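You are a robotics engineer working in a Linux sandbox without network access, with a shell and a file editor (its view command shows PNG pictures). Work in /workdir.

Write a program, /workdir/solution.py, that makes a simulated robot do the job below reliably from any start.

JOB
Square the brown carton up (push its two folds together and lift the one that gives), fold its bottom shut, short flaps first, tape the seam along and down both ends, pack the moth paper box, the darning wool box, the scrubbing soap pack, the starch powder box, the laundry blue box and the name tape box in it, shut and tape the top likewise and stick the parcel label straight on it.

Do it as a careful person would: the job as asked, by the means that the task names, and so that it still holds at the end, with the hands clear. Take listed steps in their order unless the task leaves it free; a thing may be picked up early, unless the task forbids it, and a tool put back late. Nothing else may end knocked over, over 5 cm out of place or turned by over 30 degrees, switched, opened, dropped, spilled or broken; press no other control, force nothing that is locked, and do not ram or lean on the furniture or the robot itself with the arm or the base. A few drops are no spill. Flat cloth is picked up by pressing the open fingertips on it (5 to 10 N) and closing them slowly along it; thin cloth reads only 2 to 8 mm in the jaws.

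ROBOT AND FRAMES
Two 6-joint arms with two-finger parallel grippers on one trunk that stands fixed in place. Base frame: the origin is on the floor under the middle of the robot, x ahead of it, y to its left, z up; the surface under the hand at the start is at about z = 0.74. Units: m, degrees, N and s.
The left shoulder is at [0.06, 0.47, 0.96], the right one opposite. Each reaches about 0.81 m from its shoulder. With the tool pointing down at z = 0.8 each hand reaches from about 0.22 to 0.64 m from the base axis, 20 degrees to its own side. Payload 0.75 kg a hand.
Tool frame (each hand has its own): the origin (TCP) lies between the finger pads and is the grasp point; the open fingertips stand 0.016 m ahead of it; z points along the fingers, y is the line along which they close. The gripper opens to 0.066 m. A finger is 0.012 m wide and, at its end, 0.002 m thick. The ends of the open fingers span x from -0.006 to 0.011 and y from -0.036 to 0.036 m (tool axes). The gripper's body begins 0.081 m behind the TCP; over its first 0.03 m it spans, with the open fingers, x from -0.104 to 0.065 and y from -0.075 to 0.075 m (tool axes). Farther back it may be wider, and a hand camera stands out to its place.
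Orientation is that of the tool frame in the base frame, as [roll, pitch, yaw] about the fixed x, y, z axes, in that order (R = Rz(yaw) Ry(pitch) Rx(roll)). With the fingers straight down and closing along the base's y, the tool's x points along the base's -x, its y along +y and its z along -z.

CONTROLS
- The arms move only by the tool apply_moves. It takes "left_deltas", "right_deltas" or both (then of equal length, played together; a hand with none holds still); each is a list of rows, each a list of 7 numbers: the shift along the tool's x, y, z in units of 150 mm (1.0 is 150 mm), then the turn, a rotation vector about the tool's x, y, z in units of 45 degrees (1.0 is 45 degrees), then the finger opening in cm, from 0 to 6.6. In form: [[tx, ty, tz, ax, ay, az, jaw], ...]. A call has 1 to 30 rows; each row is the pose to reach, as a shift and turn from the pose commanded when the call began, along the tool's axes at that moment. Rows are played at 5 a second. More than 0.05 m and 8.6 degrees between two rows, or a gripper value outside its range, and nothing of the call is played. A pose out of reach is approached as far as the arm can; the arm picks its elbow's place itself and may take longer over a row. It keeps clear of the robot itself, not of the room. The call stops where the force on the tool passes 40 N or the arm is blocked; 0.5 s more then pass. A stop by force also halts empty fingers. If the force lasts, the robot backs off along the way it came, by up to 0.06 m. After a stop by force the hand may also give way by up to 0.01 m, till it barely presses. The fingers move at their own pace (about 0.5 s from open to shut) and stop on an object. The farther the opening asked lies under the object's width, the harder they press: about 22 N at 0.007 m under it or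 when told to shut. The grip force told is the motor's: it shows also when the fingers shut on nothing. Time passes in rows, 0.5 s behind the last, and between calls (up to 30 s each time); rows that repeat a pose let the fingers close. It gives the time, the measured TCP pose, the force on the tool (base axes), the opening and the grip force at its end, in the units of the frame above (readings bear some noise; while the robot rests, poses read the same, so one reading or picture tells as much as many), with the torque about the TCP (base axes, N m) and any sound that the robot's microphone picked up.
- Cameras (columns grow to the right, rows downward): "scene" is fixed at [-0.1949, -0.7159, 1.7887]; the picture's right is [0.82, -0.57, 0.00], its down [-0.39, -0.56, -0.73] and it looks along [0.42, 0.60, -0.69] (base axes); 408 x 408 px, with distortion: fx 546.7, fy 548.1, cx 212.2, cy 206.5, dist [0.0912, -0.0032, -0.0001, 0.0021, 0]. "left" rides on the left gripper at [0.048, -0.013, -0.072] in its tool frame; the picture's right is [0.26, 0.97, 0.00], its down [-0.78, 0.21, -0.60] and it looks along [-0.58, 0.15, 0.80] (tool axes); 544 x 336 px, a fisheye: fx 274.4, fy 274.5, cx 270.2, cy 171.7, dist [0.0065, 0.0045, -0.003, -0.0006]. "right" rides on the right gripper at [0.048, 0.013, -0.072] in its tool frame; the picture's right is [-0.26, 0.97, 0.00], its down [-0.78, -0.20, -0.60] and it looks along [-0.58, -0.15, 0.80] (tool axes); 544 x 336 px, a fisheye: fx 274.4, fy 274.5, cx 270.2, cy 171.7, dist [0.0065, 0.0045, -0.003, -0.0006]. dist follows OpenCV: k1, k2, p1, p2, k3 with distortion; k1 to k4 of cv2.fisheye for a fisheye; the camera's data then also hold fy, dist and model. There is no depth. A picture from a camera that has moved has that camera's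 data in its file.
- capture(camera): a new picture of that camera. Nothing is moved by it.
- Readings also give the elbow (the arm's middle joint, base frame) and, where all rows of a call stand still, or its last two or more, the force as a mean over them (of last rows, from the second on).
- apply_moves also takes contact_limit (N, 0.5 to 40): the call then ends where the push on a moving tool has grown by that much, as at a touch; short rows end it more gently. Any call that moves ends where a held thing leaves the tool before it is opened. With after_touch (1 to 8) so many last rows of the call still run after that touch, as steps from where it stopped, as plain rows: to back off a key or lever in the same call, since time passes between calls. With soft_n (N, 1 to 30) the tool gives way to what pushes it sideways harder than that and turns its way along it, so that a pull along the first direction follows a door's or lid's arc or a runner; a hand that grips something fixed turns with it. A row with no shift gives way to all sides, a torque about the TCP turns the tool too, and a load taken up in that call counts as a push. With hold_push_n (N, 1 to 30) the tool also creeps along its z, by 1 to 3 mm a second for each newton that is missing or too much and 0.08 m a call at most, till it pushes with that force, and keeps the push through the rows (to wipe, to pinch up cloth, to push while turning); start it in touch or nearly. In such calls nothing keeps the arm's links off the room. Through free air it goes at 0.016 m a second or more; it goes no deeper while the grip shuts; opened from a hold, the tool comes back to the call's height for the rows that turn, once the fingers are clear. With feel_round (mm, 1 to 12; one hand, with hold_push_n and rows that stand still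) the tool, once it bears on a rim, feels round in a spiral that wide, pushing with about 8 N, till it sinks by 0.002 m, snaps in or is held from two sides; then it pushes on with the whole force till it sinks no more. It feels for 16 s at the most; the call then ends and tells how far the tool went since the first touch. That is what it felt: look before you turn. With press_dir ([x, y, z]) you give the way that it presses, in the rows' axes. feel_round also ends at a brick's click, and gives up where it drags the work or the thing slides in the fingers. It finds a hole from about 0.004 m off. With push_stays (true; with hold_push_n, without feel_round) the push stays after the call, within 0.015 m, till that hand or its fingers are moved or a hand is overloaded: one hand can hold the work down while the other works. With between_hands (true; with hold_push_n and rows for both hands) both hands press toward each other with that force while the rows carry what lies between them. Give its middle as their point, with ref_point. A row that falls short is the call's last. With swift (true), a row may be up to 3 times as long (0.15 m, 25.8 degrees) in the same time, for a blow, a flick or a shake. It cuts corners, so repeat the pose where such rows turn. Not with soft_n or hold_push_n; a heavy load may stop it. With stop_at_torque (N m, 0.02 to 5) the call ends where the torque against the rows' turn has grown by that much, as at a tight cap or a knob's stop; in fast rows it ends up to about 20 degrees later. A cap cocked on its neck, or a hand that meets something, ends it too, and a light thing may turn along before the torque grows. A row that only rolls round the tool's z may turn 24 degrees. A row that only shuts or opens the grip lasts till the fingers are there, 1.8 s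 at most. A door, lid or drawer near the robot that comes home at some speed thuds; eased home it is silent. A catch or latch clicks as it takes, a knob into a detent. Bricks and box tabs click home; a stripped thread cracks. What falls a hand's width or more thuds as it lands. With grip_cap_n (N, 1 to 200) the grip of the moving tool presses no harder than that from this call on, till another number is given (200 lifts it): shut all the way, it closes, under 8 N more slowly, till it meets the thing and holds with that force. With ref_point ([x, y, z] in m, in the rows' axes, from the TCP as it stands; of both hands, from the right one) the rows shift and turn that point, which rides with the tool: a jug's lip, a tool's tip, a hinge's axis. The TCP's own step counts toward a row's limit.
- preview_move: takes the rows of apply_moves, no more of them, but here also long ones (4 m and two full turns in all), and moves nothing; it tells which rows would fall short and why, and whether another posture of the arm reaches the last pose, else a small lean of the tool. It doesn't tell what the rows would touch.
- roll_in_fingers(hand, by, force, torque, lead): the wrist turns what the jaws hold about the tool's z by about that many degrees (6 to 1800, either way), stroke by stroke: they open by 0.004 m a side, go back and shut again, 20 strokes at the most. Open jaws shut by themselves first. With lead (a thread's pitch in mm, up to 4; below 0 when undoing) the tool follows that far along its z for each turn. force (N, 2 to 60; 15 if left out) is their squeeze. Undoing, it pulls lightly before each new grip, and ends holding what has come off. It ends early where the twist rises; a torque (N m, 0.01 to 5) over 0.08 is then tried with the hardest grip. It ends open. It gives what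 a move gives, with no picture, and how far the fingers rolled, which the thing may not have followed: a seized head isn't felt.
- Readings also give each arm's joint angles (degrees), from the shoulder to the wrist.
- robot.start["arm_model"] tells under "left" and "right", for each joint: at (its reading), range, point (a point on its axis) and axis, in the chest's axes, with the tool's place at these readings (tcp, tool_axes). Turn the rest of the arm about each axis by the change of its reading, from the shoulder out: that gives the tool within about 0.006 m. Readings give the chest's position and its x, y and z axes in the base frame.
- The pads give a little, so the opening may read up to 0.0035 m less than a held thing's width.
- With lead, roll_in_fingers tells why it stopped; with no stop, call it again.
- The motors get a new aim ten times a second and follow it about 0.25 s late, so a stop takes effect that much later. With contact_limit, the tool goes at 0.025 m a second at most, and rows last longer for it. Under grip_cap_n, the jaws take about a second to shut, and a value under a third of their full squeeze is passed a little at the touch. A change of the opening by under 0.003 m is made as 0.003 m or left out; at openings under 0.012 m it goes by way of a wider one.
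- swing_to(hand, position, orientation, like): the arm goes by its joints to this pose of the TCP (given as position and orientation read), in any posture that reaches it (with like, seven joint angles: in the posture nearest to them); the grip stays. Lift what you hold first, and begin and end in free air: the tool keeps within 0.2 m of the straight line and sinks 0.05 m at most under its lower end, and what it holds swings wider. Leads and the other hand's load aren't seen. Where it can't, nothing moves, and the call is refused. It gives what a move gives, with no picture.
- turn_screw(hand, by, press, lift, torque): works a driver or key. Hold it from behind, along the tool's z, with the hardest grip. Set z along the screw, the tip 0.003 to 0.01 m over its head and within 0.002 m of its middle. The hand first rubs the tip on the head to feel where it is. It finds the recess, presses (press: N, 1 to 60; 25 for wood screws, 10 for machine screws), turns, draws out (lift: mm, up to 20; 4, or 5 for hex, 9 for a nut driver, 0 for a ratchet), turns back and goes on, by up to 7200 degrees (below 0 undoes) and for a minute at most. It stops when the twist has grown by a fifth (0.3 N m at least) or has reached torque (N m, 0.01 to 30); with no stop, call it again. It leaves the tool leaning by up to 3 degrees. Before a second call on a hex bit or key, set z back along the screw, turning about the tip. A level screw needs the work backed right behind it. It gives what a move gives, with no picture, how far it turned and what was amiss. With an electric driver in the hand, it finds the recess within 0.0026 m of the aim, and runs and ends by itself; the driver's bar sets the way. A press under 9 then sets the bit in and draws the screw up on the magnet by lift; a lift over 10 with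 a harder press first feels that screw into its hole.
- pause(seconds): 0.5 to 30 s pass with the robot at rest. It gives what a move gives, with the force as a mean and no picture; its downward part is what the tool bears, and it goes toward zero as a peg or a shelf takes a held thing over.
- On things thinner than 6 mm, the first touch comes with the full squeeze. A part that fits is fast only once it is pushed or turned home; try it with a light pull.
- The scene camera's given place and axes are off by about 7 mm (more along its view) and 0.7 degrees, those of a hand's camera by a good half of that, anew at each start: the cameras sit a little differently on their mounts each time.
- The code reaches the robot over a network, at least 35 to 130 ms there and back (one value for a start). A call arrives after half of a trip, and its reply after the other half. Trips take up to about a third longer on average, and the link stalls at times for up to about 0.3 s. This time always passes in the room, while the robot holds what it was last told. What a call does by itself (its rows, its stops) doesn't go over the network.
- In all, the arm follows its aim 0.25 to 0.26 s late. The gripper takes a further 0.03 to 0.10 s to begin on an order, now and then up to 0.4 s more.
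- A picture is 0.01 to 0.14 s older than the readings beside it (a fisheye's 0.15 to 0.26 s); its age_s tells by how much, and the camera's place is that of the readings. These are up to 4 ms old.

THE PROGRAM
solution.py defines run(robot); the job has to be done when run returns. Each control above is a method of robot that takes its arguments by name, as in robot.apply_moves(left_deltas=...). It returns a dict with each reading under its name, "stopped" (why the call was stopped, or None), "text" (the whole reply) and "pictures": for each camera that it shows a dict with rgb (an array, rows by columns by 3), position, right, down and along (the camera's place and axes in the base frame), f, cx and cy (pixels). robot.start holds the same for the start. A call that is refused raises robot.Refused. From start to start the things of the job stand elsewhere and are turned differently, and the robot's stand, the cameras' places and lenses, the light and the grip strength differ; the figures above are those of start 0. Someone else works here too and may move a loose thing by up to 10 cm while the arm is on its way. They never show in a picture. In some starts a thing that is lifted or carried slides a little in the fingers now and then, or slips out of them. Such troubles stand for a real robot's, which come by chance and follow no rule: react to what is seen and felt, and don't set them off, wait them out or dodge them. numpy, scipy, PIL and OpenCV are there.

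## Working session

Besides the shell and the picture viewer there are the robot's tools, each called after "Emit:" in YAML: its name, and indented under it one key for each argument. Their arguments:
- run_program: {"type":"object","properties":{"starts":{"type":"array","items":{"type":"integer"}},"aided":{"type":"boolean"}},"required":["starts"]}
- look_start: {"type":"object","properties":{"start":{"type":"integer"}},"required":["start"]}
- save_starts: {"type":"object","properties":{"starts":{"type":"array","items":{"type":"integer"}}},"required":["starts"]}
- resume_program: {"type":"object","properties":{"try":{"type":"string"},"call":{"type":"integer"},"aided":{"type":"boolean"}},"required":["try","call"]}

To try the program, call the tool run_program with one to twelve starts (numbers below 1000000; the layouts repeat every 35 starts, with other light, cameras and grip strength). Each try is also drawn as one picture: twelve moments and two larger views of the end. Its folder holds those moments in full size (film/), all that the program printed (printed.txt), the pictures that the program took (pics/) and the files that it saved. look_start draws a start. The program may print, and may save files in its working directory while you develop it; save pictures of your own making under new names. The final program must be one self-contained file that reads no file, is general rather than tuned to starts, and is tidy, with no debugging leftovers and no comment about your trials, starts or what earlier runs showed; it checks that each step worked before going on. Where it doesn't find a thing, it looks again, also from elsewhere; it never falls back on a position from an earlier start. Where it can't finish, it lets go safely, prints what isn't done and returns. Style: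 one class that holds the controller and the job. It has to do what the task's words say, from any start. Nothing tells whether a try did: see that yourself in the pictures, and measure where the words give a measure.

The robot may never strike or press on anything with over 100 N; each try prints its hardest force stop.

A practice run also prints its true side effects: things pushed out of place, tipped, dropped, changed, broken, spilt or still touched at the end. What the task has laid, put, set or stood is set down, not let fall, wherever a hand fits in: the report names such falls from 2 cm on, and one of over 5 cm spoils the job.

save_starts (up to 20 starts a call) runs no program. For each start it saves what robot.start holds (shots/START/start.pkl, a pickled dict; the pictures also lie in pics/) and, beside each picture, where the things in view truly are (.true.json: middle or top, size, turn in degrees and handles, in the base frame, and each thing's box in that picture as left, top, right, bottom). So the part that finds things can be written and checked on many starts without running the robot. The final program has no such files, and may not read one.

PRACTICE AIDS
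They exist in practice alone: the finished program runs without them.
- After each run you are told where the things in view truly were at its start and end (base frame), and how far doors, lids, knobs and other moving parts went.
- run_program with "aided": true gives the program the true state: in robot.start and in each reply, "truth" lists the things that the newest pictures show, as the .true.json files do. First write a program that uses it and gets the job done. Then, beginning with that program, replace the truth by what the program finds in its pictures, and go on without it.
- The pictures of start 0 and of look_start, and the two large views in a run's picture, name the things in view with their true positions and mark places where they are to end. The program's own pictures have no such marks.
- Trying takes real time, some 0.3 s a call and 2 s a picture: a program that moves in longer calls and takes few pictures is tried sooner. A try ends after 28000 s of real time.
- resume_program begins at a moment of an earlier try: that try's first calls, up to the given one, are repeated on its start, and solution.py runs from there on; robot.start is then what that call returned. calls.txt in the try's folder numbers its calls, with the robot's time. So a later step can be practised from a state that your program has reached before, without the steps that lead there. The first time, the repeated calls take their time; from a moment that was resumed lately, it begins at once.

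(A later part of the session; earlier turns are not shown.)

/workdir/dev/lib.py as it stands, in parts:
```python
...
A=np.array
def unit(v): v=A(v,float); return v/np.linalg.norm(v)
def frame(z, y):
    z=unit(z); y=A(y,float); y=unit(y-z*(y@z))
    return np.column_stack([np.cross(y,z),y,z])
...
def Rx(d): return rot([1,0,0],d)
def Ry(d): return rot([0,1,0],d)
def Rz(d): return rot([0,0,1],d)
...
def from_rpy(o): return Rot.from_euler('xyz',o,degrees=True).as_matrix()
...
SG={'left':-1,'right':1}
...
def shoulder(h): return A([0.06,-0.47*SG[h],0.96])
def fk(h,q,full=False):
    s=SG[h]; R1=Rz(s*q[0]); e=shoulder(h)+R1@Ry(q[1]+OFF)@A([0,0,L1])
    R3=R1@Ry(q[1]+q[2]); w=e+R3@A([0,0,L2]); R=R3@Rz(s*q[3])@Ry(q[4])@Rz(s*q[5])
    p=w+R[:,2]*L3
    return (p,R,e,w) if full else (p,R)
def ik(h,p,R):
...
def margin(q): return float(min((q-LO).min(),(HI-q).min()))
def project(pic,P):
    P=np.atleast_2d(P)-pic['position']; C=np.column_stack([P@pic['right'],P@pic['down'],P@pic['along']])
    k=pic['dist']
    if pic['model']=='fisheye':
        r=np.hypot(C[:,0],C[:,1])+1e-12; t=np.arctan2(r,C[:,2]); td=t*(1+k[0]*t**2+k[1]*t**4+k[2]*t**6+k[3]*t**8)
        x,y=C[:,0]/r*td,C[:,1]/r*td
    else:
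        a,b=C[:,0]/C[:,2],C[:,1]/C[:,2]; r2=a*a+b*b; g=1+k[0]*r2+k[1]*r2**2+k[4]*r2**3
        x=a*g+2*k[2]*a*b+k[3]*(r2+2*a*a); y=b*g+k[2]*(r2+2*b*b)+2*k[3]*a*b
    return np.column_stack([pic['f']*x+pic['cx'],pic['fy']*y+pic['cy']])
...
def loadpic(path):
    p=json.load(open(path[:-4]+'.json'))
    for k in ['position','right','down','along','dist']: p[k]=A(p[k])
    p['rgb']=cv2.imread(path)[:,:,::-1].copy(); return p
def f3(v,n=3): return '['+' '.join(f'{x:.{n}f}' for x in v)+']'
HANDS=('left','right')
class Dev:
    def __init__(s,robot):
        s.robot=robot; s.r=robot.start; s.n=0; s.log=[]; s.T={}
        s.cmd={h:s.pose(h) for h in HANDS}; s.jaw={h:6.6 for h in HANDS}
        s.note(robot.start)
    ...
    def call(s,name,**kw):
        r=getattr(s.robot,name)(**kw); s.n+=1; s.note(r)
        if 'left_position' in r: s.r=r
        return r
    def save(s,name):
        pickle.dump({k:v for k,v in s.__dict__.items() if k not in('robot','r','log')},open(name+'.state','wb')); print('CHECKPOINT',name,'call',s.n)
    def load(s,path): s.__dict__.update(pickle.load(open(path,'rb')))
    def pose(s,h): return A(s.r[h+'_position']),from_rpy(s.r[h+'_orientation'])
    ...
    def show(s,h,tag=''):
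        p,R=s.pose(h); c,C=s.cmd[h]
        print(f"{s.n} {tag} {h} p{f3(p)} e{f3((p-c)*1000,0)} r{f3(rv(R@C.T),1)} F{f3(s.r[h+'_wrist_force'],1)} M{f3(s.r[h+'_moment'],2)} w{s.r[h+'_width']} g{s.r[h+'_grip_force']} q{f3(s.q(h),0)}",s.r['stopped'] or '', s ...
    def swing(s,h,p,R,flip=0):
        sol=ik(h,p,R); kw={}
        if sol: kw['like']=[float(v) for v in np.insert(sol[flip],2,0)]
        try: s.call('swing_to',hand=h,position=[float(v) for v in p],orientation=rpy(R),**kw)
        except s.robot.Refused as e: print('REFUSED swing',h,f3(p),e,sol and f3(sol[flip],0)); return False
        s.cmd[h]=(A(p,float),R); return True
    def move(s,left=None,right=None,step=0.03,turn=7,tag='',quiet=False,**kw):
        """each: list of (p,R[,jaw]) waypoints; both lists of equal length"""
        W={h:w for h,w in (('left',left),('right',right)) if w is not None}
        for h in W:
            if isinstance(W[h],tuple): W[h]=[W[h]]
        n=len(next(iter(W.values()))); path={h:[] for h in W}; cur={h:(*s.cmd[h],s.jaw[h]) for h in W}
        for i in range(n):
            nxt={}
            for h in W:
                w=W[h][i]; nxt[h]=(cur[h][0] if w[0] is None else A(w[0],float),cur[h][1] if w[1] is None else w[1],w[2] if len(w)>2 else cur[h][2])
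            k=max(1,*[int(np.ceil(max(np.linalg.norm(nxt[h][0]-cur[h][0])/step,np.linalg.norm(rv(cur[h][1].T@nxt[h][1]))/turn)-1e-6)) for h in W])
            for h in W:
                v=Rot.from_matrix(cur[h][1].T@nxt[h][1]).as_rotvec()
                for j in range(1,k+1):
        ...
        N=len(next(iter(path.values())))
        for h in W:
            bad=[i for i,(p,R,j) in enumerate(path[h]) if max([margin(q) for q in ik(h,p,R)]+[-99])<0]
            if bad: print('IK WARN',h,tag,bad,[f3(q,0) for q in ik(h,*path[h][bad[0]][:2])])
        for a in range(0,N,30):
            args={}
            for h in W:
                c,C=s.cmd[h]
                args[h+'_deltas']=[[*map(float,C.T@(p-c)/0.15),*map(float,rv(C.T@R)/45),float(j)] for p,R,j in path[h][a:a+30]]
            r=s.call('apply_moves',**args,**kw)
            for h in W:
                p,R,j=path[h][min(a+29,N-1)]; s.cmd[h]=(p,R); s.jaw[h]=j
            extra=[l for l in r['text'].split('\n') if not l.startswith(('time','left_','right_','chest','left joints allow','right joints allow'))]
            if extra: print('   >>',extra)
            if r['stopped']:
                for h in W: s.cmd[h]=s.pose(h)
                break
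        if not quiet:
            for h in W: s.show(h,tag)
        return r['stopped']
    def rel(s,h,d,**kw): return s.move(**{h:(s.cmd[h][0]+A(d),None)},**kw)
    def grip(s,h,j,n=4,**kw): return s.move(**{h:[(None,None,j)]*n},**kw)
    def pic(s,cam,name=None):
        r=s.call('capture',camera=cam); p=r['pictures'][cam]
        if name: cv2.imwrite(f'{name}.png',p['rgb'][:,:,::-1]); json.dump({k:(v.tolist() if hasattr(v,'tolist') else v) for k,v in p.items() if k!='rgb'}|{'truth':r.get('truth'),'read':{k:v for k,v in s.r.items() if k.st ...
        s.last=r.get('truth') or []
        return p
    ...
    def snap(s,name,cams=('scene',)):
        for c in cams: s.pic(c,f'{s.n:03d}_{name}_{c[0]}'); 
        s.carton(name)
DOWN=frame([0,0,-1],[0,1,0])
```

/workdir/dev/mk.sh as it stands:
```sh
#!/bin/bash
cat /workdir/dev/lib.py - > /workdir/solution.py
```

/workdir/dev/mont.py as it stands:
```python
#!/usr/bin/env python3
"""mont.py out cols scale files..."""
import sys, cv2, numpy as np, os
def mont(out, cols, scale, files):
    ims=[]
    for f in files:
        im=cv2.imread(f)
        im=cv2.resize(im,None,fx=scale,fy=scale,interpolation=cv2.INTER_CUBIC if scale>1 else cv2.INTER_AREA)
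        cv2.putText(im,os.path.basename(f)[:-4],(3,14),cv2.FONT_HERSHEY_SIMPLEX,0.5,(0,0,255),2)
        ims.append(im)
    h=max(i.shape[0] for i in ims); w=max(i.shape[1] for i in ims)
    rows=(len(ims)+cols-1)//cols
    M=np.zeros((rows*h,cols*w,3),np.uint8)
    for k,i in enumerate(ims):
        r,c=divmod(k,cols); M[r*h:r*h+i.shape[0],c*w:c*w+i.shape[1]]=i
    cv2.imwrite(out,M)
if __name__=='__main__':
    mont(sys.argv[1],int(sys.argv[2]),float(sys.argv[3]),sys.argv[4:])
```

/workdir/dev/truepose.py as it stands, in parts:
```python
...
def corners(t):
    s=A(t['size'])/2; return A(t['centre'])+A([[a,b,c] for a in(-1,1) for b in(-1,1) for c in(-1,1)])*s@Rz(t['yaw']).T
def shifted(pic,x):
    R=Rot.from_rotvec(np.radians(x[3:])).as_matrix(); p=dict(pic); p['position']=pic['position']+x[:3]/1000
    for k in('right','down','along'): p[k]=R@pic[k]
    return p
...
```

```bash
cd /workdir; cat > tmp/a.py <<'E'
import sys; sys.path.insert(0,'/workdir/dev')
from truepose import *
for i,c in [(7,'scene'),(9,'scene'),(6,'left')]:
    s=pickle.load(open(f'shots/{i}/start.pkl','rb')); pic=s['pictures'][c]
    for t in json.load(open(f'shots/{i}/pics/000_{c}.true.json'))['things']:
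        if 'box' in t and 'size' in t:
            uv=project(pic,corners(t)); print(i,c,t['name'],t['box'],f3(np.r_[uv.min(0),uv.max(0)]-t['box'],1))
E
python3 tmp/a.py
```

```text
7 scene brown carton [164, 224, 242, 271] [4.0 -35.4 18.5 2.2]
7 scene moth paper box [90, 286, 103, 310] [-28.0 -2.6 5.0 22.1]
7 scene darning wool box [104, 211, 141, 252] [4.2 3.0 4.0 3.2]
7 scene scrubbing soap pack [137, 263, 171, 308] [3.6 2.1 4.3 2.8]
7 scene starch powder box [82, 173, 118, 210] [3.3 2.7 4.0 2.9]
7 scene laundry blue box [58, 224, 89, 259] [4.7 2.3 4.7 5.0]
7 scene name tape box [162, 153, 179, 179] [2.5 2.2 2.4 2.3]
7 scene parcel label [342, 72, 375, 90] [-11.7 -9.5 1.8 1.2]
9 scene brown carton [180, 235, 265, 268] [-1.0 -24.3 16.3 3.9]
9 scene moth paper box [125, 229, 149, 262] [-8.0 3.8 -1.4 4.4]
9 scene darning wool box [132, 279, 153, 315] [-29.4 -1.7 -0.1 7.0]
9 scene scrubbing soap pack [161, 269, 207, 316] [-0.6 3.9 -0.4 4.9]
9 scene starch powder box [44, 222, 76, 254] [-1.2 1.6 10.1 4.9]
9 scene laundry blue box [73, 328, 100, 362] [0.1 3.0 21.8 6.4]
9 scene name tape box [150, 245, 187, 274] [-1.0 3.3 -1.0 5.2]
9 scene parcel label [337, 128, 386, 150] [-2.0 2.3 -3.1 1.3]
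6 left brown carton [123, -34, 151, 44] [-97.5 -0.9 4.8 -6.8]
6 left moth paper box [177, 39, 257, 109] [15.1 -0.8 14.7 -3.4]
6 left darning wool box [224, 126, 275, 188] [12.5 -3.1 13.6 0.0]
6 left scrubbing soap pack [178, -48, 247, 30] [22.8 -4.7 11.0 -6.7]
6 left starch powder box [324, -19, 399, 60] [18.3 0.1 14.8 -5.3]
6 left laundry blue box [276, 58, 344, 122] [15.3 -1.0 14.8 -2.8]
6 left name tape box [44, 114, 71, 134] [11.6 -2.9 27.6 21.8]
```

```bash
cd /workdir; dev/mk.sh <<'E'
def run(robot):
    d=Dev(robot); rng=np.random.default_rng(1); L=[]
    d.swing('right',[0.3,-0.35,1.02],DOWN)
    d.swing('left',[0.4,0.4,1.0],DOWN)
    k=0
    while k<26:
        p=A([rng.uniform(.3,.6),rng.uniform(.12,.5),rng.uniform(.92,1.05)])
        z=unit(A([.45,.36,.74])-p+rng.normal(0,.03,3))
        R=Rz(0)@frame(z,Rz(rng.uniform(-100,100))@A([0,1,0]))
        R=R@Ry(20)
        if not ik('left',p,R) or margin(ik('left',p,R)[0])<8: continue
        if d.swing('left',p,R):
            d.pic('left',f'c{k:02d}'); L.append(('left',p,R,d.r|{'pictures':0,'truth':0})); k+=1
    d.swing('left',[0.3,0.45,1.02],DOWN)
    for h in HANDS:
        k=0
        while k<25:
            p=A([rng.uniform(.28,.65),-SG[h]*rng.uniform(-.1,.45),rng.uniform(.93,1.12)])
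            z=unit(A([rng.uniform(-.3,1),SG[h]*rng.uniform(-.3,1.5),rng.uniform(-1.2,0)]))
            R=frame(z,Rz(rng.uniform(-100,100))@A([0,1,0]))
            if not ik(h,p,R) or margin(ik(h,p,R)[0])<12: continue
            if d.swing(h,p,R):
                L.append((h,p,R,d.r|{'pictures':0,'truth':0})); k+=1
                if k%3==0:
                    for v in ([0,0,.03],[0,0,-.03],[0,.03,0],[0,-.03,0]):
                        d.rel(h,v,quiet=True); L.append((h,*d.cmd[h],d.r|{'pictures':0,'truth':0}))
        d.swing(h,[0.3,-SG[h]*.45,1.02],DOWN)
    pickle.dump(L,open('L.pkl','wb'))
E
```

```text
(no output)
```

Emit:
run_program:
  starts: [36,6]
  aided: true

```text
start 36: the program ran to its end; ended at 229 s after 171 calls; force stops 0; side effects: none; picture: runs/006_start36/film.png
truly, at the start (base frame, m): brown carton middle [0.45, 0.085, 0.742], turned -90.0 degrees; moth paper box middle [0.516, 0.488, 0.752], turned 122.0 degrees; brown carton inside top [0.405, 0.085, 0.828], turned -90.0 degrees; darning wool box middle [0.688, 0.298, 0.755], turned -20.0 degrees; scrubbing soap pack middle [0.355, 0.29, 0.757], turned 4.0 degrees; starch powder box middle [0.531, 0.26, 0.759], turned -9.0 degrees; laundry blue box middle [0.32, 0.435, 0.755], turned -121.0 degrees; name tape box middle [0.617, 0.175, 0.753], turned 85.0 degrees; parcel label middle [0.51, -0.455, 0.815], turned -90.0 degrees; brown carton back bottom flap middle [0.356, -0.085, 0.752], turned to 0.0 degrees (shut 90.0, open 0.0); brown carton right bottom flap middle [0.36, -0.12, 0.745], turned to -0.0 degrees (shut 90.0, open 0.0); brown carton front bottom flap middle [0.356, 0.085, 0.742], turned to 0.0 degrees (shut 90.0, open 0.0); brown carton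 back wall middle [0.45, -0.085, 0.752], turned to 178.0 degrees (shut 90.0, open 0.0); brown carton left bottom flap middle [0.36, 0.12, 0.749], turned to 0.0 degrees (shut 90.0, open 0.0); brown carton right wall middle [0.45, -0.12, 0.745], turned to 2.0 degrees (shut 90.0, open 0.0); brown carton left wall middle [0.45, 0.12, 0.749], turned to 2.0 degrees (shut 90.0, open 0.0)
truly, at the end (base frame, m): brown carton middle [0.45, 0.085, 0.742], turned -90.0 degrees; moth paper box middle [0.516, 0.488, 0.752], turned 122.0 degrees; brown carton inside top [0.405, 0.085, 0.828], turned -90.0 degrees; darning wool box middle [0.688, 0.298, 0.755], turned -20.0 degrees; scrubbing soap pack middle [0.355, 0.29, 0.757], turned 4.0 degrees; starch powder box middle [0.531, 0.26, 0.759], turned -9.0 degrees; laundry blue box middle [0.32, 0.435, 0.755], turned -121.0 degrees; name tape box middle [0.617, 0.175, 0.753], turned 85.0 degrees; parcel label middle [0.51, -0.455, 0.815], turned -90.0 degrees; label feeder middle [0.536, -0.455, 0.777], turned -90.0 degrees; red tape gun middle [0.474, -0.297, 0.769], turned 4.0 degrees; brown carton left bottom flap middle [0.36, 0.12, 0.749], turned to 0.0 degrees (shut 90.0, open 0.0); brown carton right bottom flap middle [0.36, -0.12, 0.745], turned to -0.0 degrees (shut 90.0, open 0.0); brown carton left wall middle [0.45, 0.12, 0.749], turned to 2.0 degrees (shut 90.0, open 0.0); brown carton right wall middle [0.45, -0.12, 0.745], turned to 2.0 degrees (shut 90.0, open 0.0); brown carton back bottom flap middle [0.356, -0.085, 0.752], turned to 0.0 degrees (shut 90.0, open 0.0)
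truly, parts that move: brown carton back bottom flap turns from 90 (shut) to 0 (open) degrees: 0 at the start, 0 to 0 on the way, 0 at the end; brown carton right bottom flap turns from 90 (shut) to 0 (open) degrees: -0 at the start, -0 to -0 on the way, -0 at the end; brown carton front bottom flap turns from 90 (shut) to 0 (open) degrees: 0 at the start, 0 to 0 on the way, 0 at the end; brown carton back wall turns from 90 (shut) to 0 (open) degrees: 178 at the start, 178 to 178 on the way, 178 at the end; brown carton left bottom flap turns from 90 (shut) to 0 (open) degrees: 0 at the start, 0 to 0 on the way, 0 at the end; brown carton right wall turns from 90 (shut) to 0 (open) degrees: 2 at the start, 2 to 2 on the way, 2 at the end; brown carton left wall turns from 90 (shut) to 0 (open) degrees: 2 at the start, 2 to 2 on the way, 2 at the end; brown carton left top flap turns from 90 (shut) to 0 (open) degrees: 0 at the start, 0 to 0 on the way, 0 at the end
IK WARN right  [0] []
IK WARN right  [0] []

start 6: the program ran to its end; ended at 227 s after 171 calls; force stops 0; side effects: none; picture: runs/006_start6/film.png
truly, at the start (base frame, m): brown carton middle [0.397, 0.138, 0.742], turned -87.0 degrees; moth paper box middle [0.466, 0.389, 0.752], turned 76.0 degrees; brown carton inside top [0.353, 0.136, 0.828], turned -87.0 degrees; darning wool box middle [0.585, 0.459, 0.755], turned 173.0 degrees; scrubbing soap pack middle [0.355, 0.363, 0.757], turned -157.0 degrees; starch powder box middle [0.338, 0.55, 0.759], turned -126.0 degrees; laundry blue box middle [0.455, 0.515, 0.755], turned 140.0 degrees; name tape box middle [0.616, 0.136, 0.753], turned 67.0 degrees; parcel label middle [0.475, -0.442, 0.815], turned -103.0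 degrees; brown carton back bottom flap middle [0.313, -0.037, 0.752], turned to 0.0 degrees (shut 90.0, open 0.0); brown carton back wall middle [0.406, -0.032, 0.752], turned to 178.0 degrees (shut 90.0, open 0.0); brown carton front bottom flap middle [0.304, 0.133, 0.742], turned to 0.0 degrees (shut 90.0, open 0.0); brown carton left bottom flap middle [0.306, 0.168, 0.749], turned to 0.0 degrees (shut 90.0, open 0.0); brown carton left wall middle [0.396, 0.173, 0.749], turned to 2.0 degrees (shut 90.0, open 0.0); brown carton back top flap middle [0.5, -0.027, 0.752], turned to 0.0 degrees (shut 90.0, open 0.0); red tape gun middle [0.407, -0.241, 0.769], turned 22.0 degrees
truly, at the end (base frame, m): brown carton middle [0.397, 0.138, 0.742], turned -87.0 degrees; moth paper box middle [0.466, 0.389, 0.752], turned 76.0 degrees; brown carton inside top [0.353, 0.136, 0.828], turned -87.0 degrees; darning wool box middle [0.585, 0.459, 0.755], turned 173.0 degrees; scrubbing soap pack middle [0.355, 0.363, 0.757], turned -157.0 degrees; starch powder box middle [0.338, 0.55, 0.759], turned -126.0 degrees; laundry blue box middle [0.455, 0.515, 0.755], turned 140.0 degrees; name tape box middle [0.616, 0.136, 0.753], turned 67.0 degrees; parcel label middle [0.475, -0.442, 0.815], turned -103.0 degrees; label feeder middle [0.5, -0.448, 0.777], turned -103.0 degrees; red tape gun middle [0.407, -0.241, 0.769], turned 22.0 degrees; brown carton left bottom flap middle [0.306, 0.168, 0.749], turned to 0.0 degrees (shut 90.0, open 0.0); brown carton left wall middle [0.396, 0.173, 0.749], turned to 2.0 degrees (shut 90.0, open 0.0); brown carton front bottom flap middle [0.304, 0.133, 0.742], turned to 0.0 degrees (shut 90.0, open 0.0); brown carton left top flap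 middle [0.485, 0.178, 0.749], turned to 0.0 degrees (shut 90.0, open 0.0)
truly, parts that move: brown carton back bottom flap turns from 90 (shut) to 0 (open) degrees: 0 at the start, 0 to 0 on the way, 0 at the end; brown carton back wall turns from 90 (shut) to 0 (open) degrees: 178 at the start, 178 to 178 on the way, 178 at the end; brown carton front bottom flap turns from 90 (shut) to 0 (open) degrees: 0 at the start, 0 to 0 on the way, 0 at the end; brown carton left bottom flap turns from 90 (shut) to 0 (open) degrees: 0 at the start, 0 to 0 on the way, 0 at the end; brown carton left wall turns from 90 (shut) to 0 (open) degrees: 2 at the start, 2 to 2 on the way, 2 at the end; brown carton back top flap turns from 90 (shut) to 0 (open) degrees: 0 at the start, 0 to 0 on the way, 0 at the end; brown carton left top flap turns from 90 (shut) to 0 (open) degrees: 0 at the start, 0 to 0 on the way, 0 at the end; brown carton front top flap turns from 90 (shut) to 0 (open) degrees: 0 at the start, 0 to 0 on the way, 0 at the end
IK WARN right  [0] []
IK WARN right  [0] []
```

```bash
ls /workdir/runs
```

```text
003_start6
004_start9
005_start36
006_start36
006_start6
```

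```bash
cd /workdir; cat > tmp/a.py <<'E'
import sys; sys.path.insert(0,'/workdir/dev')
from truepose import *
import itertools
def robust(pic,things):
    th=[t for t in things if 'box' in t and 'size' in t and len(t['size'])==3 and t.get('tilt',0)==0 and t['name'] not in('red tape gun','brown carton')]
    C=[corners(t) for t in th]; B=A([t['box'] for t in th])
    def res(x):
        p=shifted(pic,x); r=[]
        for c,b in zip(C,B):
            uv=project(p,c); r+=list(np.r_[uv.min(0),uv.max(0)]-b)
        return np.r_[r,x[:3]*0.03]
    x=np.zeros(6)
    for sc in (8,3,1,0.6): x=least_squares(res,x,loss='cauchy',f_scale=sc).x
    r=res(x)[:-3]; return x,int((abs(r)<1.2).sum()),len(r)
for run in ['006_start36','006_start6']:
    out=[]
    for k in range(26):
        pic=loadpic(f'runs/{run}/c{k:02d}.png'); x,n,m=robust(pic,pic['truth'])
        R=from_rpy(pic['read']['left_orientation']); p=A(pic['read']['left_position']); q=np.delete(pic['read']['left_joint angles'],2)
        dR=Rot.from_rotvec(np.radians(x[3:])).as_matrix(); tcp=pic['position']+x[:3]/1000+dR@(p-pic['position'])-p
        if n>=16: print(k,n,m,'q',f3(q,0),'rot base',f3(x[3:],1),'tool',f3(R.T@x[3:],1),'tcp base',f3(tcp*1000,0),'tool',f3(R.T@tcp*1000,0)); out.append((q,p,R,x,tcp))
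    pickle.dump(out,open(f'tmp/cal_{run}.pkl','wb')); print()
E
python3 tmp/a.py
```

```text
(no output)
```

```bash
cd /workdir; python3 - <<'E'
import json
j=json.load(open('runs/006_start36/c03.json'))
for t in j['truth'][:4]: print(t)
E
ls runs/006_start36/pics | head -20
```

```text
{'name': 'brown carton', 'centre': [0.45, 0.085, 0.742], 'size': [0.24, 0.101, 0.004], 'yaw': -90.0, 'tilt': 0, 'foot_top_z': [0.74, 0.743]}
{'name': 'moth paper box', 'centre': [0.516, 0.488, 0.752], 'size': [0.09, 0.054, 0.024], 'yaw': 122.0, 'tilt': 0, 'foot_top_z': [0.74, 0.764]}
{'name': 'brown carton inside', 'top': [0.405, 0.085, 0.828], 'size': [0.228, 0.158], 'yaw': -90.0}
{'name': 'darning wool box', 'centre': [0.688, 0.298, 0.755], 'size': [0.088, 0.05, 0.03], 'yaw': -20.0, 'tilt': 0, 'foot_top_z': [0.74, 0.77]}
000_left.json
000_left.png
000_right.json
000_right.png
000_scene.json
000_scene.png
004_left.json
004_left.png
007_left.json
007_left.png
009_left.json
009_left.png
011_left.json
011_left.png
013_left.json
013_left.png
016_left.json
016_left.png
018_left.json
018_left.png
```

```bash
cd /workdir; cat > tmp/a.py <<'E'
import sys; sys.path.insert(0,'/workdir/dev')
from lib import *
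def jac(h,q):
    p,R,e,w=fk(h,q,True); s=SG[h]; sh=shoulder(h); R1=Rz(s*q[0]); R3=R1@Ry(q[1]+q[2]); R4=R3@Rz(s*q[3])
    ax=[A([0,0,s]),R1[:,1],R1[:,1],s*R3[:,2],R4[:,1],s*R[:,2]]; pt=[sh,sh,e,w,w,w]
    return ax,pt,p,R,e,w,sh
for run in ['006_start36','006_start6']:
  L=pickle.load(open(f'runs/{run}/L.pkl','rb'))
  for h in HANDS:
    X=[[] for _ in range(6)];Y=[[] for _ in range(6)]; prev=None
    for hh,p,R,r in L:
        if hh!=h: continue
        q=np.delete(r[h+'_joint angles'],2); sol=ik(h,p,R)
        if not sol: continue
        qc=min(sol,key=lambda s:abs(s-q).max()); dq=q-qc
        if prev is not None and abs(dq).max()<5:
            ax,pt,p,R,e,w,sh=jac(h,q); g=A([0,0,-1.])
            tq=lambda j,P:ax[j]@np.cross(P-pt[j],g)
            for j in range(6):
                sg=np.tanh((qc[j]-prev[j])/1.0)
                f=[sg]+([tq(j,e)] if j==1 else [])+([tq(j,w)] if j in(1,2) else [])+([tq(j,w+.1*R[:,2])-tq(j,w)] if j in(1,2,3,4) else [])+([tq(j,w+.1*R[:,0])-tq(j,w)] if j==5 else [])
                X[j].append(f+[1]);Y[j].append(dq[j])
        prev=qc
    for j in range(6):
        c=np.linalg.lstsq(A(X[j]),A(Y[j]),rcond=None)[0]; print(run,h,j,f3(c,2),'sd',np.std(Y[j]).round(2),np.std(A(Y[j])-A(X[j])@c).round(2),len(Y[j]))
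E
python3 tmp/a.py
```

```text
006_start36 left 0 [-0.21 0.02] sd 0.25 0.17 82
006_start36 left 1 [-0.56 0.27 1.91 0.75 0.13] sd 0.61 0.31 82
006_start36 left 2 [-0.55 4.05 2.31 -0.60] sd 0.66 0.33 82
006_start36 left 3 [-0.29 2.94 0.00] sd 0.46 0.33 82
006_start36 left 4 [-0.19 3.23 -0.01] sd 0.33 0.21 82
006_start36 left 5 [-0.47 1.16 -0.12] sd 0.6 0.4 82
006_start36 right 0 [-0.20 0.02] sd 0.28 0.23 54
006_start36 right 1 [-0.65 -2.39 5.51 6.14 -1.06] sd 0.74 0.43 54
006_start36 right 2 [-0.68 -5.85 -4.84 2.27] sd 0.77 0.42 54
006_start36 right 3 [-0.28 4.33 -0.04] sd 0.5 0.31 54
006_start36 right 4 [-0.23 5.15 -0.02] sd 0.44 0.34 54
006_start36 right 5 [-0.46 -0.20 -0.02] sd 0.54 0.33 54
006_start6 left 0 [-0.23 0.04] sd 0.27 0.17 82
006_start6 left 1 [-0.58 0.19 2.57 0.81 -0.11] sd 0.61 0.25 82
006_start6 left 2 [-0.52 2.57 0.95 -0.24] sd 0.58 0.24 82
006_start6 left 3 [-0.27 4.39 0.00] sd 0.44 0.26 82
006_start6 left 4 [-0.15 2.96 -0.08] sd 0.29 0.2 82
006_start6 left 5 [-0.36 -1.76 -0.10] sd 0.48 0.33 82
006_start6 right 0 [-0.23 0.01] sd 0.26 0.18 54
006_start6 right 1 [-0.65 -0.81 3.75 5.26 -0.65] sd 0.65 0.27 54
006_start6 right 2 [-0.64 -4.40 -1.20 1.80] sd 0.63 0.22 54
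006_start6 right 3 [-0.24 4.61 0.08] sd 0.46 0.26 54
006_start6 right 4 [-0.18 4.09 -0.03] sd 0.3 0.2 54
006_start6 right 5 [-0.47 2.80 -0.07] sd 0.55 0.32 54
```

```bash
cd /workdir; cat > tmp/a.py <<'E'
import sys; sys.path.insert(0,'/workdir/dev')
from lib import *
def jac(h,q):
    p,R,e,w=fk(h,q,True); s=SG[h]; sh=shoulder(h); R1=Rz(s*q[0]); R3=R1@Ry(q[1]+q[2]); R4=R3@Rz(s*q[3])
    ax=[A([0,0,s]),R1[:,1],R1[:,1],s*R3[:,2],R4[:,1],s*R[:,2]]; pt=[sh,sh,e,w,w,w]
    return ax,pt,p,R,e,w,sh
X=[[] for _ in range(6)];Y=[[] for _ in range(6)]
for run in ['006_start36','006_start6']:
  L=pickle.load(open(f'runs/{run}/L.pkl','rb'))
  for h in HANDS:
    prev=None
    for hh,p,R,r in L:
        if hh!=h: continue
        q=np.delete(r[h+'_joint angles'],2); sol=ik(h,p,R)
        if not sol: continue
        qc=min(sol,key=lambda s:abs(s-q).max()); dq=q-qc
        if prev is not None and abs(dq).max()<5 and qc[2]>25:
            ax,pt,p,R,e,w,sh=jac(h,q); g=A([0,0,-1.])
            tq=lambda j,P:ax[j]@np.cross(P-pt[j],g)
            for j in range(6):
                sg=np.tanh((qc[j]-prev[j])/1.0)
                f=[sg]+([tq(j,e)] if j==1 else [])+([tq(j,w)] if j in(1,2) else [])+([tq(j,w+R[:,2])-tq(j,w)] if j in(1,2,3,4) else [])
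                X[j].append(f);Y[j].append(dq[j])
        prev=qc
for j in range(6):
    c=np.linalg.lstsq(A(X[j]),A(Y[j]),rcond=None)[0]; print(j,f3(c,2),'sd',np.std(Y[j]).round(2),np.std(A(Y[j])-A(X[j])@c).round(2),len(Y[j]))
E
python3 tmp/a.py
```

```text
0 [-0.22] sd 0.26 0.19 272
1 [-0.60 0.86 2.06 0.25] sd 0.66 0.33 272
2 [-0.58 1.74 0.02] sd 0.66 0.33 272
3 [-0.27 0.41] sd 0.47 0.3 272
4 [-0.18 0.37] sd 0.34 0.24 272
5 [-0.43] sd 0.55 0.36 272
```

```bash
cd /workdir; python3 - <<'E'
s=open('dev/lib.py').read()
s=s.replace("def project(pic,P):",'''def sag(h,q):
    p,R,e,w=fk(h,q,True); s=SG[h]; R1=Rz(s*q[0]); R3=R1@Ry(q[1]+q[2]); R4=R3@Rz(s*q[3]); g=A([0,0,-1.])
    t=lambda ax,v:ax@np.cross(v,g)
    y=R1[:,1]; z=R[:,2]; sh=shoulder(h)
    return A([0,0.86*t(y,e-sh)+2.06*t(y,w-sh)+0.25*t(y,z),1.74*t(y,w-e),0.41*t(s*R3[:,2],z),0.37*t(R4[:,1],z),0])
def lead(h,p,R,sign=1):
    sol=ik(h,p,R)
    if not sol: return A(p,float),R
    return fk(h,sol[0]-sign*sag(h,sol[0]))
def project(pic,P):''')
s=s.replace("s.cmd={h:s.pose(h) for h in HANDS};","s.des={h:s.pose(h) for h in HANDS}; s.cmd={h:lead(h,*s.pose(h)) for h in HANDS};")
s=s.replace("p,R=s.pose(h); c,C=s.cmd[h]","p,R=s.pose(h); c,C=s.des[h]")
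s=s.replace("""        sol=ik(h,p,R); kw={}
""","""        des=(A(p,float),R); p,R=lead(h,p,R); sol=ik(h,p,R); kw={}
""")
s=s.replace("s.cmd[h]=(A(p,float),R); return True","s.cmd[h]=(A(p,float),R); s.des[h]=des; return True")
s=s.replace("cur={h:(*s.cmd[h],s.jaw[h]) for h in W}","cur={h:(*s.des[h],s.jaw[h]) for h in W}")
s=s.replace("for p,R,j in path[h][a:a+30]]","for p,R,j in [(*lead(h,p,R),j) for p,R,j in path[h][a:a+30]]]")
s=s.replace("s.cmd[h]=(p,R); s.jaw[h]=j","s.des[h]=(p,R); s.cmd[h]=lead(h,p,R); s.jaw[h]=j")
s=s.replace("for h in W: s.cmd[h]=s.pose(h)","for h in W: s.des[h]=s.pose(h); s.cmd[h]=lead(h,*s.pose(h))")
s=s.replace("(s.cmd[h][0]+A(d),None)","(s.des[h][0]+A(d),None)")
open('dev/lib.py','w').write(s)
E
dev/mk.sh <<'E'
def run(robot):
    d=Dev(robot)
    RL=Rx(-20)@Rz(-90)@DOWN; RR=Rx(15)@Rz(90)@DOWN
    print(f3(RL[:,2]),f3(RR[:,2]))
    tip=lambda p,R:A(p)-R[:,2]*0.016
    d.swing('left',tip([0.45,0.222,0.85],RL),RL); d.swing('right',tip([0.45,-0.218,0.85],RR),RR)
    d.move(left=(tip([0.45,0.222,0.77],RL),RL),right=(tip([0.45,-0.218,0.77],RR),RR))
    d.snap('a',['scene','left','right'])
    for z in (0.755,0.75,0.745,0.74,0.735):
        d.move(left=(tip([0.45,0.222,z],RL),RL),right=(tip([0.45,-0.218,z],RR),RR))
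    z=0.743
    d.move(left=(tip([0.45,0.212,z],RL),RL),right=(tip([0.45,-0.21,z],RR),RR),step=0.004)
    d.snap('b',['scene','left','right'])
    d.save('b')
    for y in (-0.205,-0.2,-0.195,-0.19,-0.185):
        d.move(right=(tip([0.45,y,z],RR),RR),step=0.004)
    d.show('left'); d.snap('c',['scene','right'])
    for a in (4,8,14,22,30,40):
        t=np.radians(a); d.move(right=(tip([0.45,-0.035+0.02-0.17*np.cos(t),z+0.17*np.sin(t)],RR),RR),step=0.006)
        d.show('left'); d.snap('d%d'%a,['scene'])
    d.snap('e',['right','left'])
    d.save('e')
    d.rel('right',[0,-0.04,0.02]); d.snap('f',['scene'])
    d.call('pause',seconds=10); d.snap('f',['scene'])
E
```

```text
(no output)
```

Emit:
run_program:
  starts: [36]
  aided: true

```text
start 36: the program ran to its end; ended at 36 s after 40 calls; force stops 0; side effects: post starch is still touched; picture: runs/007_start36/film.png
truly, at the start (base frame, m): brown carton middle [0.45, 0.085, 0.742], turned -90.0 degrees; moth paper box middle [0.516, 0.488, 0.752], turned 122.0 degrees; brown carton inside top [0.405, 0.085, 0.828], turned -90.0 degrees; darning wool box middle [0.688, 0.298, 0.755], turned -20.0 degrees; scrubbing soap pack middle [0.355, 0.29, 0.757], turned 4.0 degrees; starch powder box middle [0.531, 0.26, 0.759], turned -9.0 degrees; laundry blue box middle [0.32, 0.435, 0.755], turned -121.0 degrees; name tape box middle [0.617, 0.175, 0.753], turned 85.0 degrees; parcel label middle [0.51, -0.455, 0.815], turned -90.0 degrees; brown carton back bottom flap middle [0.356, -0.085, 0.752], turned to 0.0 degrees (shut 90.0, open 0.0); brown carton right bottom flap middle [0.36, -0.12, 0.745], turned to -0.0 degrees (shut 90.0, open 0.0); brown carton front bottom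 flap middle [0.356, 0.085, 0.742], turned to 0.0 degrees (shut 90.0, open 0.0); brown carton back wall middle [0.45, -0.085, 0.752], turned to 178.0 degrees (shut 90.0, open 0.0); brown carton left bottom flap middle [0.36, 0.12, 0.749], turned to 0.0 degrees (shut 90.0, open 0.0); brown carton right wall middle [0.45, -0.12, 0.745], turned to 2.0 degrees (shut 90.0, open 0.0); brown carton left wall middle [0.45, 0.12, 0.749], turned to 2.0 degrees (shut 90.0, open 0.0)
truly, at the end (base frame, m): brown carton middle [0.456, 0.105, 0.742], turned -94.0 degrees; moth paper box middle [0.516, 0.488, 0.752], turned 122.0 degrees; brown carton inside top [0.411, 0.107, 0.828], turned -94.0 degrees; darning wool box middle [0.688, 0.298, 0.755], turned -20.0 degrees; scrubbing soap pack middle [0.355, 0.29, 0.757], turned 4.0 degrees; starch powder box middle [0.531, 0.264, 0.759], turned -11.0 degrees; laundry blue box middle [0.32, 0.435, 0.755], turned -121.0 degrees; name tape box middle [0.618, 0.175, 0.753], turned 86.0 degrees; parcel label middle [0.51, -0.455, 0.815], turned -90.0 degrees; brown carton left wall middle [0.458, 0.14, 0.749], turned to 2.0 degrees (shut 90.0, open 0.0); brown carton left bottom flap middle [0.368, 0.145, 0.749], turned to 0.0 degrees (shut 90.0, open 0.0); brown carton left top flap middle [0.548, 0.134, 0.749], turned to 0.0 degrees (shut 90.0, open 0.0); brown carton front bottom flap middle [0.362, 0.111, 0.742], turned to 0.0 degrees (shut 90.0, open 0.0); brown carton right wall middle [0.443, -0.1, 0.745], turned to 2.0 degrees (shut 90.0, open 0.0); red tape gun middle [0.473, -0.313, 0.769], turned 1.0 degrees; brown carton back wall middle [0.445, -0.065, 0.752], turned to 178.0 degrees (shut 90.0, open 0.0)
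truly, parts that move: brown carton back bottom flap turns from 90 (shut) to 0 (open) degrees: 0 at the start, 0 to 0 on the way, 0 at the end; brown carton right bottom flap turns from 90 (shut) to 0 (open) degrees: -0 at the start, -0 to -0 on the way, -0 at the end; brown carton front bottom flap turns from 90 (shut) to 0 (open) degrees: 0 at the start, 0 to 0 on the way, 0 at the end; brown carton back wall turns from 90 (shut) to 0 (open) degrees: 178 at the start, 178 to 178 on the way, 178 at the end; brown carton left bottom flap turns from 90 (shut) to 0 (open) degrees: 0 at the start, 0 to 0 on the way, 0 at the end; brown carton right wall turns from 90 (shut) to 0 (open) degrees: 2 at the start, 2 to 2 on the way, 2 at the end; brown carton left wall turns from 90 (shut) to 0 (open) degrees: 2 at the start, 2 to 2 on the way, 2 at the end; brown carton left top flap turns from 90 (shut) to 0 (open) degrees: 0 at the start, 0 to 0 on the way, 0 at the end
.6] F[-1.3 0.5 3.2] M[0.05 -0.18 -0.07] w0.066 g0.2 q[25 36 100 30 38 -89]  
   T d8 C[0.456 0.105 0.742] yaw-94.0 tilt0 in[0.411 0.107 0.828] lewa=2 riwa=2 lebo=0 rito=-0 leto=0 G[0.473 -0.313 0.769] yaw1.0 tilt0 h[[0.38, -0.332, 0.769]] bawa=178
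27  right p[0.448 -0.190 0.791] e[-3 -6 -9] r[-0.7 1.1 -0.2] F[-1.0 -0.8 -2.3] M[0.05 -0.05 0.02] w0.066 g0.1 q[30 35 94 18 46 -71]  
27  left p[0.452 0.215 0.765] e[2 -3 7] r[-0.7 -1.0 -0.6] F[-0.8 -0.2 3.3] M[0.08 -0.20 -0.09] w0.066 g0.2 q[25 36 100 30 38 -89]  
   T d14 C[0.456 0.105 0.742] yaw-94.0 tilt0 in[0.411 0.107 0.828] lewa=2 riwa=2 lebo=0 leto=0 rito=-0 bawa=178 G[0.473 -0.313 0.769] yaw1.0 tilt0 h[[0.38, -0.332, 0.769]]
29  right p[0.447 -0.182 0.814] e[-3 -5 -9] r[-0.7 1.0 -0.1] F[-0.5 -0.2 -2.8] M[0.01 -0.04 0.04] w0.066 g0.1 q[31 33 92 17 49 -69]  
29  left p[0.452 0.215 0.765] e[2 -3 7] r[-0.6 -0.9 -0.7] F[-0.8 -0.6 4.2] M[0.09 -0.20 -0.06] w0.066 g0.1 q[25 36 100 30 38 -89]  
   T d22 C[0.456 0.105 0.742] yaw-94.0 tilt0 in[0.411 0.107 0.828] lewa=2 riwa=2 lebo=0 leto=0 bawa=178 rito=-0 G[0.473 -0.313 0.769] yaw1.0 tilt0 h[[0.38, -0.332, 0.769]]
31  right p[0.448 -0.171 0.834] e[-2 -5 -10] r[-0.7 1.0 -0.1] F[-0.7 0.2 -2.5] M[0.02 -0.04 0.04] w0.066 g0.2 q[33 32 90 16 53 -66]  
31  left p[0.452 0.215 0.765] e[2 -3 7] r[-0.6 -0.9 -0.7] F[-1.2 -0.4 2.4] M[0.07 -0.17 -0.06] w0.066 g0.0 q[25 36 100 30 38 -89]  
   T d30 C[0.456 0.105 0.742] yaw-94.0 tilt0 in[0.411 0.107 0.828] lewa=2 riwa=2 lebo=0 leto=0 bawa=178 rito=-0 frbo=0
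33  right p[0.449 -0.154 0.857] e[-1 -5 -11] r[-0.9 1.1 -0.1] F[0.1 -0.4 -3.1] M[0.05 -0.04 0.03] w0.066 g0.1 q[34 31 86 14 57 -63]  
33  left p[0.452 0.214 0.765] e[2 -3 7] r[-0.6 -0.9 -0.7] F[-1.7 0.5 4.1] M[0.05 -0.17 -0.02] w0.066 g0.0 q[25 36 100 30 38 -89]  
   T d40 C[0.456 0.105 0.742] yaw-94.0 tilt0 in[0.411 0.107 0.828] lewa=2 lebo=0 leto=0 riwa=2 bawa=178 frbo=0 rito=-0
   T e C[0.456 0.105 0.742] yaw-94.0 tilt0 in[0.411 0.107 0.828] lewa=2 lebo=0 leto=0 riwa=2 bawa=178 frbo=0 rito=-0
CHECKPOINT e call 36
37  right p[0.451 -0.189 0.884] e[1 0 -4] r[-0.3 0.1 -0.3] F[2.5 1.9 -0.3] M[-0.01 -0.06 -0.06] w0.066 g0.1 q[30 25 90 15 58 -66]  
   T f C[0.456 0.105 0.742] yaw-94.0 tilt0 in[0.411 0.107 0.828] lewa=2 lebo=0 leto=0 frbo=0 riwa=2 G[0.473 -0.313 0.769] yaw1.0 tilt0 h[[0.38, -0.332, 0.769]] rito=-0
   T f C[0.456 0.105 0.742] yaw-94.0 tilt0 in[0.411 0.107 0.828] lewa=2 lebo=0 leto=0 frbo=0 riwa=2 G[0.473 -0.313 0.769] yaw1.0 tilt0 h[[0.38, -0.332, 0.769]] bawa=178
```

```bash
cd /workdir; R=$(ls -d runs/* | tail -1); cat $R/printed.txt | cut -c1-190; dev/mont.py tmp/m.png 4 0.8 $R/0*.png
```

```text
[0.000 -0.342 -0.940] [0.000 0.259 -0.966]
3  left p[0.456 0.226 0.791] e[6 -2 6] r[-0.4 -0.7 -0.1] F[0.8 -0.9 1.6] M[0.03 0.06 0.00] w0.066 g0.0 q[24 32 101 28 42 -87]  
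3  right p[0.454 -0.219 0.794] e[4 3 8] r[0.5 -0.9 0.1] F[-0.6 0.7 4.7] M[0.03 -0.14 0.02] w0.0658 g0.0 q[27 32 98 20 43 -77]  
   T a C[0.450 0.085 0.742] yaw-90.0 tilt0 in[0.405 0.085 0.828] G[0.474 -0.297 0.769] yaw4.0 tilt0 h[[0.381, -0.321, 0.769]] riwa=2 lewa=2 rito=-0 bawa=178 leto=0 ribo=-0
7  left p[0.456 0.222 0.780] e[6 -5 10] r[-0.8 -1.1 -0.3] F[-2.0 0.2 8.0] M[0.13 -0.25 -0.02] w0.0655 g0.0 q[24 34 101 30 40 -88]  
7  right p[0.454 -0.217 0.778] e[4 5 8] r[0.6 -1.0 0.1] F[0.3 1.2 -0.3] M[0.00 0.05 0.00] w0.066 g0.1 q[27 34 98 21 41 -78]  
8  left p[0.456 0.221 0.778] e[6 -6 13] r[-1.1 -1.4 -0.4] F[-2.9 -0.1 10.0] M[0.20 -0.33 0.03] w0.0654 g0.1 q[24 34 101 30 39 -89]  
8  right p[0.453 -0.218 0.772] e[3 4 6] r[0.5 -0.8 -0.1] F[0.3 0.3 1.7] M[-0.02 0.03 0.00] w0.066 g0.0 q[27 35 99 21 40 -78]  
9  left p[0.457 0.220 0.776] e[7 -8 16] r[-1.3 -1.8 -0.5] F[-4.4 -1.1 13.8] M[0.22 -0.48 0.00] w0.0653 g0.1 q[24 34 101 31 39 -90]  
9  right p[0.453 -0.218 0.769] e[3 4 8] r[0.6 -1.0 0.0] F[-1.3 0.7 3.7] M[-0.11 -0.10 0.09] w0.0658 g0.2 q[27 35 99 21 40 -79]  
10  left p[0.456 0.216 0.771] e[6 -12 16] r[-1.3 -1.9 -1.2] F[-2.6 -3.3 12.3] M[0.23 -0.44 -0.16] w0.0658 g0.1 q[25 35 100 31 38 -90]  
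10  right p[0.454 -0.217 0.765] e[4 5 10] r[0.7 -1.2 0.3] F[-0.4 0.8 3.7] M[-0.17 -0.14 0.07] w0.066 g0.0 q[27 36 99 22 39 -80]  
11  left p[0.456 0.214 0.768] e[6 -14 18] r[-1.4 -2.2 -1.5] F[-2.5 -3.9 13.2] M[0.28 -0.51 -0.19] w0.0655 g0.1 q[25 36 100 32 37 -91]  
11  right p[0.454 -0.216 0.761] e[4 6 11] r[0.8 -1.4 0.4] F[-0.4 2.3 6.6] M[-0.26 -0.27 0.11] w0.066 g0.1 q[27 36 99 22 38 -80]  
12  left p[0.453 0.215 0.766] e[3 -3 8] r[-0.7 -1.1 -0.7] F[-1.5 -0.3 4.5] M[0.12 -0.25 -0.17] w0.066 g0.1 q[25 36 100 31 38 -89]  
12  right p[0.452 -0.216 0.762] e[2 -1 4] r[0.3 -0.6 -0.2] F[-0.6 0.4 2.4] M[-0.02 -0.15 0.04] w0.066 g0.1 q[27 36 98 21 40 -78]  
   T b C[0.450 0.085 0.742] yaw-90.0 tilt0 in[0.405 0.085 0.828] riwa=2 lewa=2 G[0.473 -0.313 0.769] yaw1.0 tilt0 h[[0.38, -0.332, 0.769]] leto=0 bawa=178 ribo=-0 lebo=0
CHECKPOINT b call 15
16  right p[0.450 -0.213 0.761] e[-0 -4 2] r[0.1 -0.2 -0.2] F[-3.2 -2.6 1.6] M[0.03 -0.03 0.06] w0.066 g0.2 q[28 37 98 21 40 -78]  
17  right p[0.451 -0.208 0.761] e[1 -4 3] r[0.1 -0.3 -0.2] F[-2.3 -3.3 0.3] M[0.02 -0.04 0.03] w0.066 g0.0 q[28 37 97 21 40 -77]  
18  right p[0.451 -0.204 0.761] e[1 -4 3] r[0.1 -0.2 -0.3] F[-2.7 -1.6 0.2] M[0.01 -0.03 0.02] w0.066 g0.0 q[29 37 97 20 40 -76]  
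19  right p[0.451 -0.199 0.762] e[1 -5 4] r[-0.0 -0.2 -0.2] F[-2.6 -2.3 1.0] M[0.02 -0.02 0.04] w0.066 g0.0 q[29 38 96 20 41 -75]  
20  right p[0.452 -0.194 0.762] e[2 -5 3] r[-0.0 -0.2 -0.3] F[-3.5 -2.2 0.8] M[0.02 -0.04 0.04] w0.066 g0.0 q[30 38 95 20 41 -74]  
20  left p[0.452 0.215 0.765] e[2 -3 7] r[-0.7 -1.0 -0.6] F[-0.6 -0.4 2.3] M[0.03 -0.18 -0.02] w0.066 g0.2 q[25 36 100 30 38 -89]  
   T c C[0.456 0.105 0.742] yaw-94.0 tilt0 in[0.411 0.107 0.828] lewa=2 riwa=2 lebo=0 rito=-0 G[0.473 -0.313 0.769] yaw1.0 tilt0 h[[0.38, -0.332, 0.769]] leto=0 bawa=178
23  right p[0.447 -0.194 0.762] e[-3 -5 -8] r[-0.6 1.0 -0.1] F[-1.1 -1.0 -1.2] M[0.01 -0.05 -0.01] w0.066 g0.1 q[30 38 95 19 42 -73]  
23  left p[0.452 0.215 0.765] e[2 -3 7] r[-0.7 -1.0 -0.6] F[-1.1 -0.2 3.3] M[0.07 -0.17 -0.06] w0.066 g0.2 q[25 36 100 30 38 -89]  
   T d4 C[0.456 0.105 0.742] yaw-94.0 tilt0 in[0.411 0.107 0.828] lewa=2 riwa=2 lebo=0 rito=-0 leto=0 G[0.473 -0.313 0.769] yaw1.0 tilt0 h[[0.38, -0.332, 0.769]] bawa=178
25  right p[0.447 -0.192 0.774] e[-3 -5 -8] r[-0.5 0.8 -0.2] F[0.5 1.0 -1.5] M[0.03 -0.02 0.04] w0.066 g0.1 q[30 36 95 19 43 -73]  
25  left p[0.452 0.215 0.765] e[2 -3 7] r[-0.7 -1.0 -0.6] F[-1.3 0.5 3.2] M[0.05 -0.18 -0.07] w0.066 g0.2 q[25 36 100 30 38 -89]  
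   T d8 C[0.456 0.105 0.742] yaw-94.0 tilt0 in[0.411 0.107 0.828] lewa=2 riwa=2 lebo=0 rito=-0 leto=0 G[0.473 -0.313 0.769] yaw1.0 tilt0 h[[0.38, -0.332, 0.769]] bawa=178
27  right p[0.448 -0.190 0.791] e[-3 -6 -9] r[-0.7 1.1 -0.2] F[-1.0 -0.8 -2.3] M[0.05 -0.05 0.02] w0.066 g0.1 q[30 35 94 18 46 -71]  
27  left p[0.452 0.215 0.765] e[2 -3 7] r[-0.7 -1.0 -0.6] F[-0.8 -0.2 3.3] M[0.08 -0.20 -0.09] w0.066 g0.2 q[25 36 100 30 38 -89]  
   T d14 C[0.456 0.105 0.742] yaw-94.0 tilt0 in[0.411 0.107 0.828] lewa=2 riwa=2 lebo=0 leto=0 rito=-0 bawa=178 G[0.473 -0.313 0.769] yaw1.0 tilt0 h[[0.38, -0.332, 0.769]]
29  right p[0.447 -0.182 0.814] e[-3 -5 -9] r[-0.7 1.0 -0.1] F[-0.5 -0.2 -2.8] M[0.01 -0.04 0.04] w0.066 g0.1 q[31 33 92 17 49 -69]  
29  left p[0.452 0.215 0.765] e[2 -3 7] r[-0.6 -0.9 -0.7] F[-0.8 -0.6 4.2] M[0.09 -0.20 -0.06] w0.066 g0.1 q[25 36 100 30 38 -89]  
   T d22 C[0.456 0.105 0.742] yaw-94.0 tilt0 in[0.411 0.107 0.828] lewa=2 riwa=2 lebo=0 leto=0 bawa=178 rito=-0 G[0.473 -0.313 0.769] yaw1.0 tilt0 h[[0.38, -0.332, 0.769]]
31  right p[0.448 -0.171 0.834] e[-2 -5 -10] r[-0.7 1.0 -0.1] F[-0.7 0.2 -2.5] M[0.02 -0.04 0.04] w0.066 g0.2 q[33 32 90 16 53 -66]  
31  left p[0.452 0.215 0.765] e[2 -3 7] r[-0.6 -0.9 -0.7] F[-1.2 -0.4 2.4] M[0.07 -0.17 -0.06] w0.066 g0.0 q[25 36 100 30 38 -89]  
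   T d30 C[0.456 0.105 0.742] yaw-94.0 tilt0 in[0.411 0.107 0.828] lewa=2 riwa=2 lebo=0 leto=0 bawa=178 rito=-0 frbo=0
33  right p[0.449 -0.154 0.857] e[-1 -5 -11] r[-0.9 1.1 -0.1] F[0.1 -0.4 -3.1] M[0.05 -0.04 0.03] w0.066 g0.1 q[34 31 86 14 57 -63]  
33  left p[0.452 0.214 0.765] e[2 -3 7] r[-0.6 -0.9 -0.7] F[-1.7 0.5 4.1] M[0.05 -0.17 -0.02] w0.066 g0.0 q[25 36 100 30 38 -89]  
   T d40 C[0.456 0.105 0.742] yaw-94.0 tilt0 in[0.411 0.107 0.828] lewa=2 lebo=0 leto=0 riwa=2 bawa=178 frbo=0 rito=-0
   T e C[0.456 0.105 0.742] yaw-94.0 tilt0 in[0.411 0.107 0.828] lewa=2 lebo=0 leto=0 riwa=2 bawa=178 frbo=0 rito=-0
CHECKPOINT e call 36
37  right p[0.451 -0.189 0.884] e[1 0 -4] r[-0.3 0.1 -0.3] F[2.5 1.9 -0.3] M[-0.01 -0.06 -0.06] w0.066 g0.1 q[30 25 90 15 58 -66]  
   T f C[0.456 0.105 0.742] yaw-94.0 tilt0 in[0.411 0.107 0.828] lewa=2 lebo=0 leto=0 frbo=0 riwa=2 G[0.473 -0.313 0.769] yaw1.0 tilt0 h[[0.38, -0.332, 0.769]] rito=-0
   T f C[0.456 0.105 0.742] yaw-94.0 tilt0 in[0.411 0.107 0.828] lewa=2 lebo=0 leto=0 frbo=0 riwa=2 G[0.473 -0.313 0.769] yaw1.0 tilt0 h[[0.38, -0.332, 0.769]] bawa=178
```

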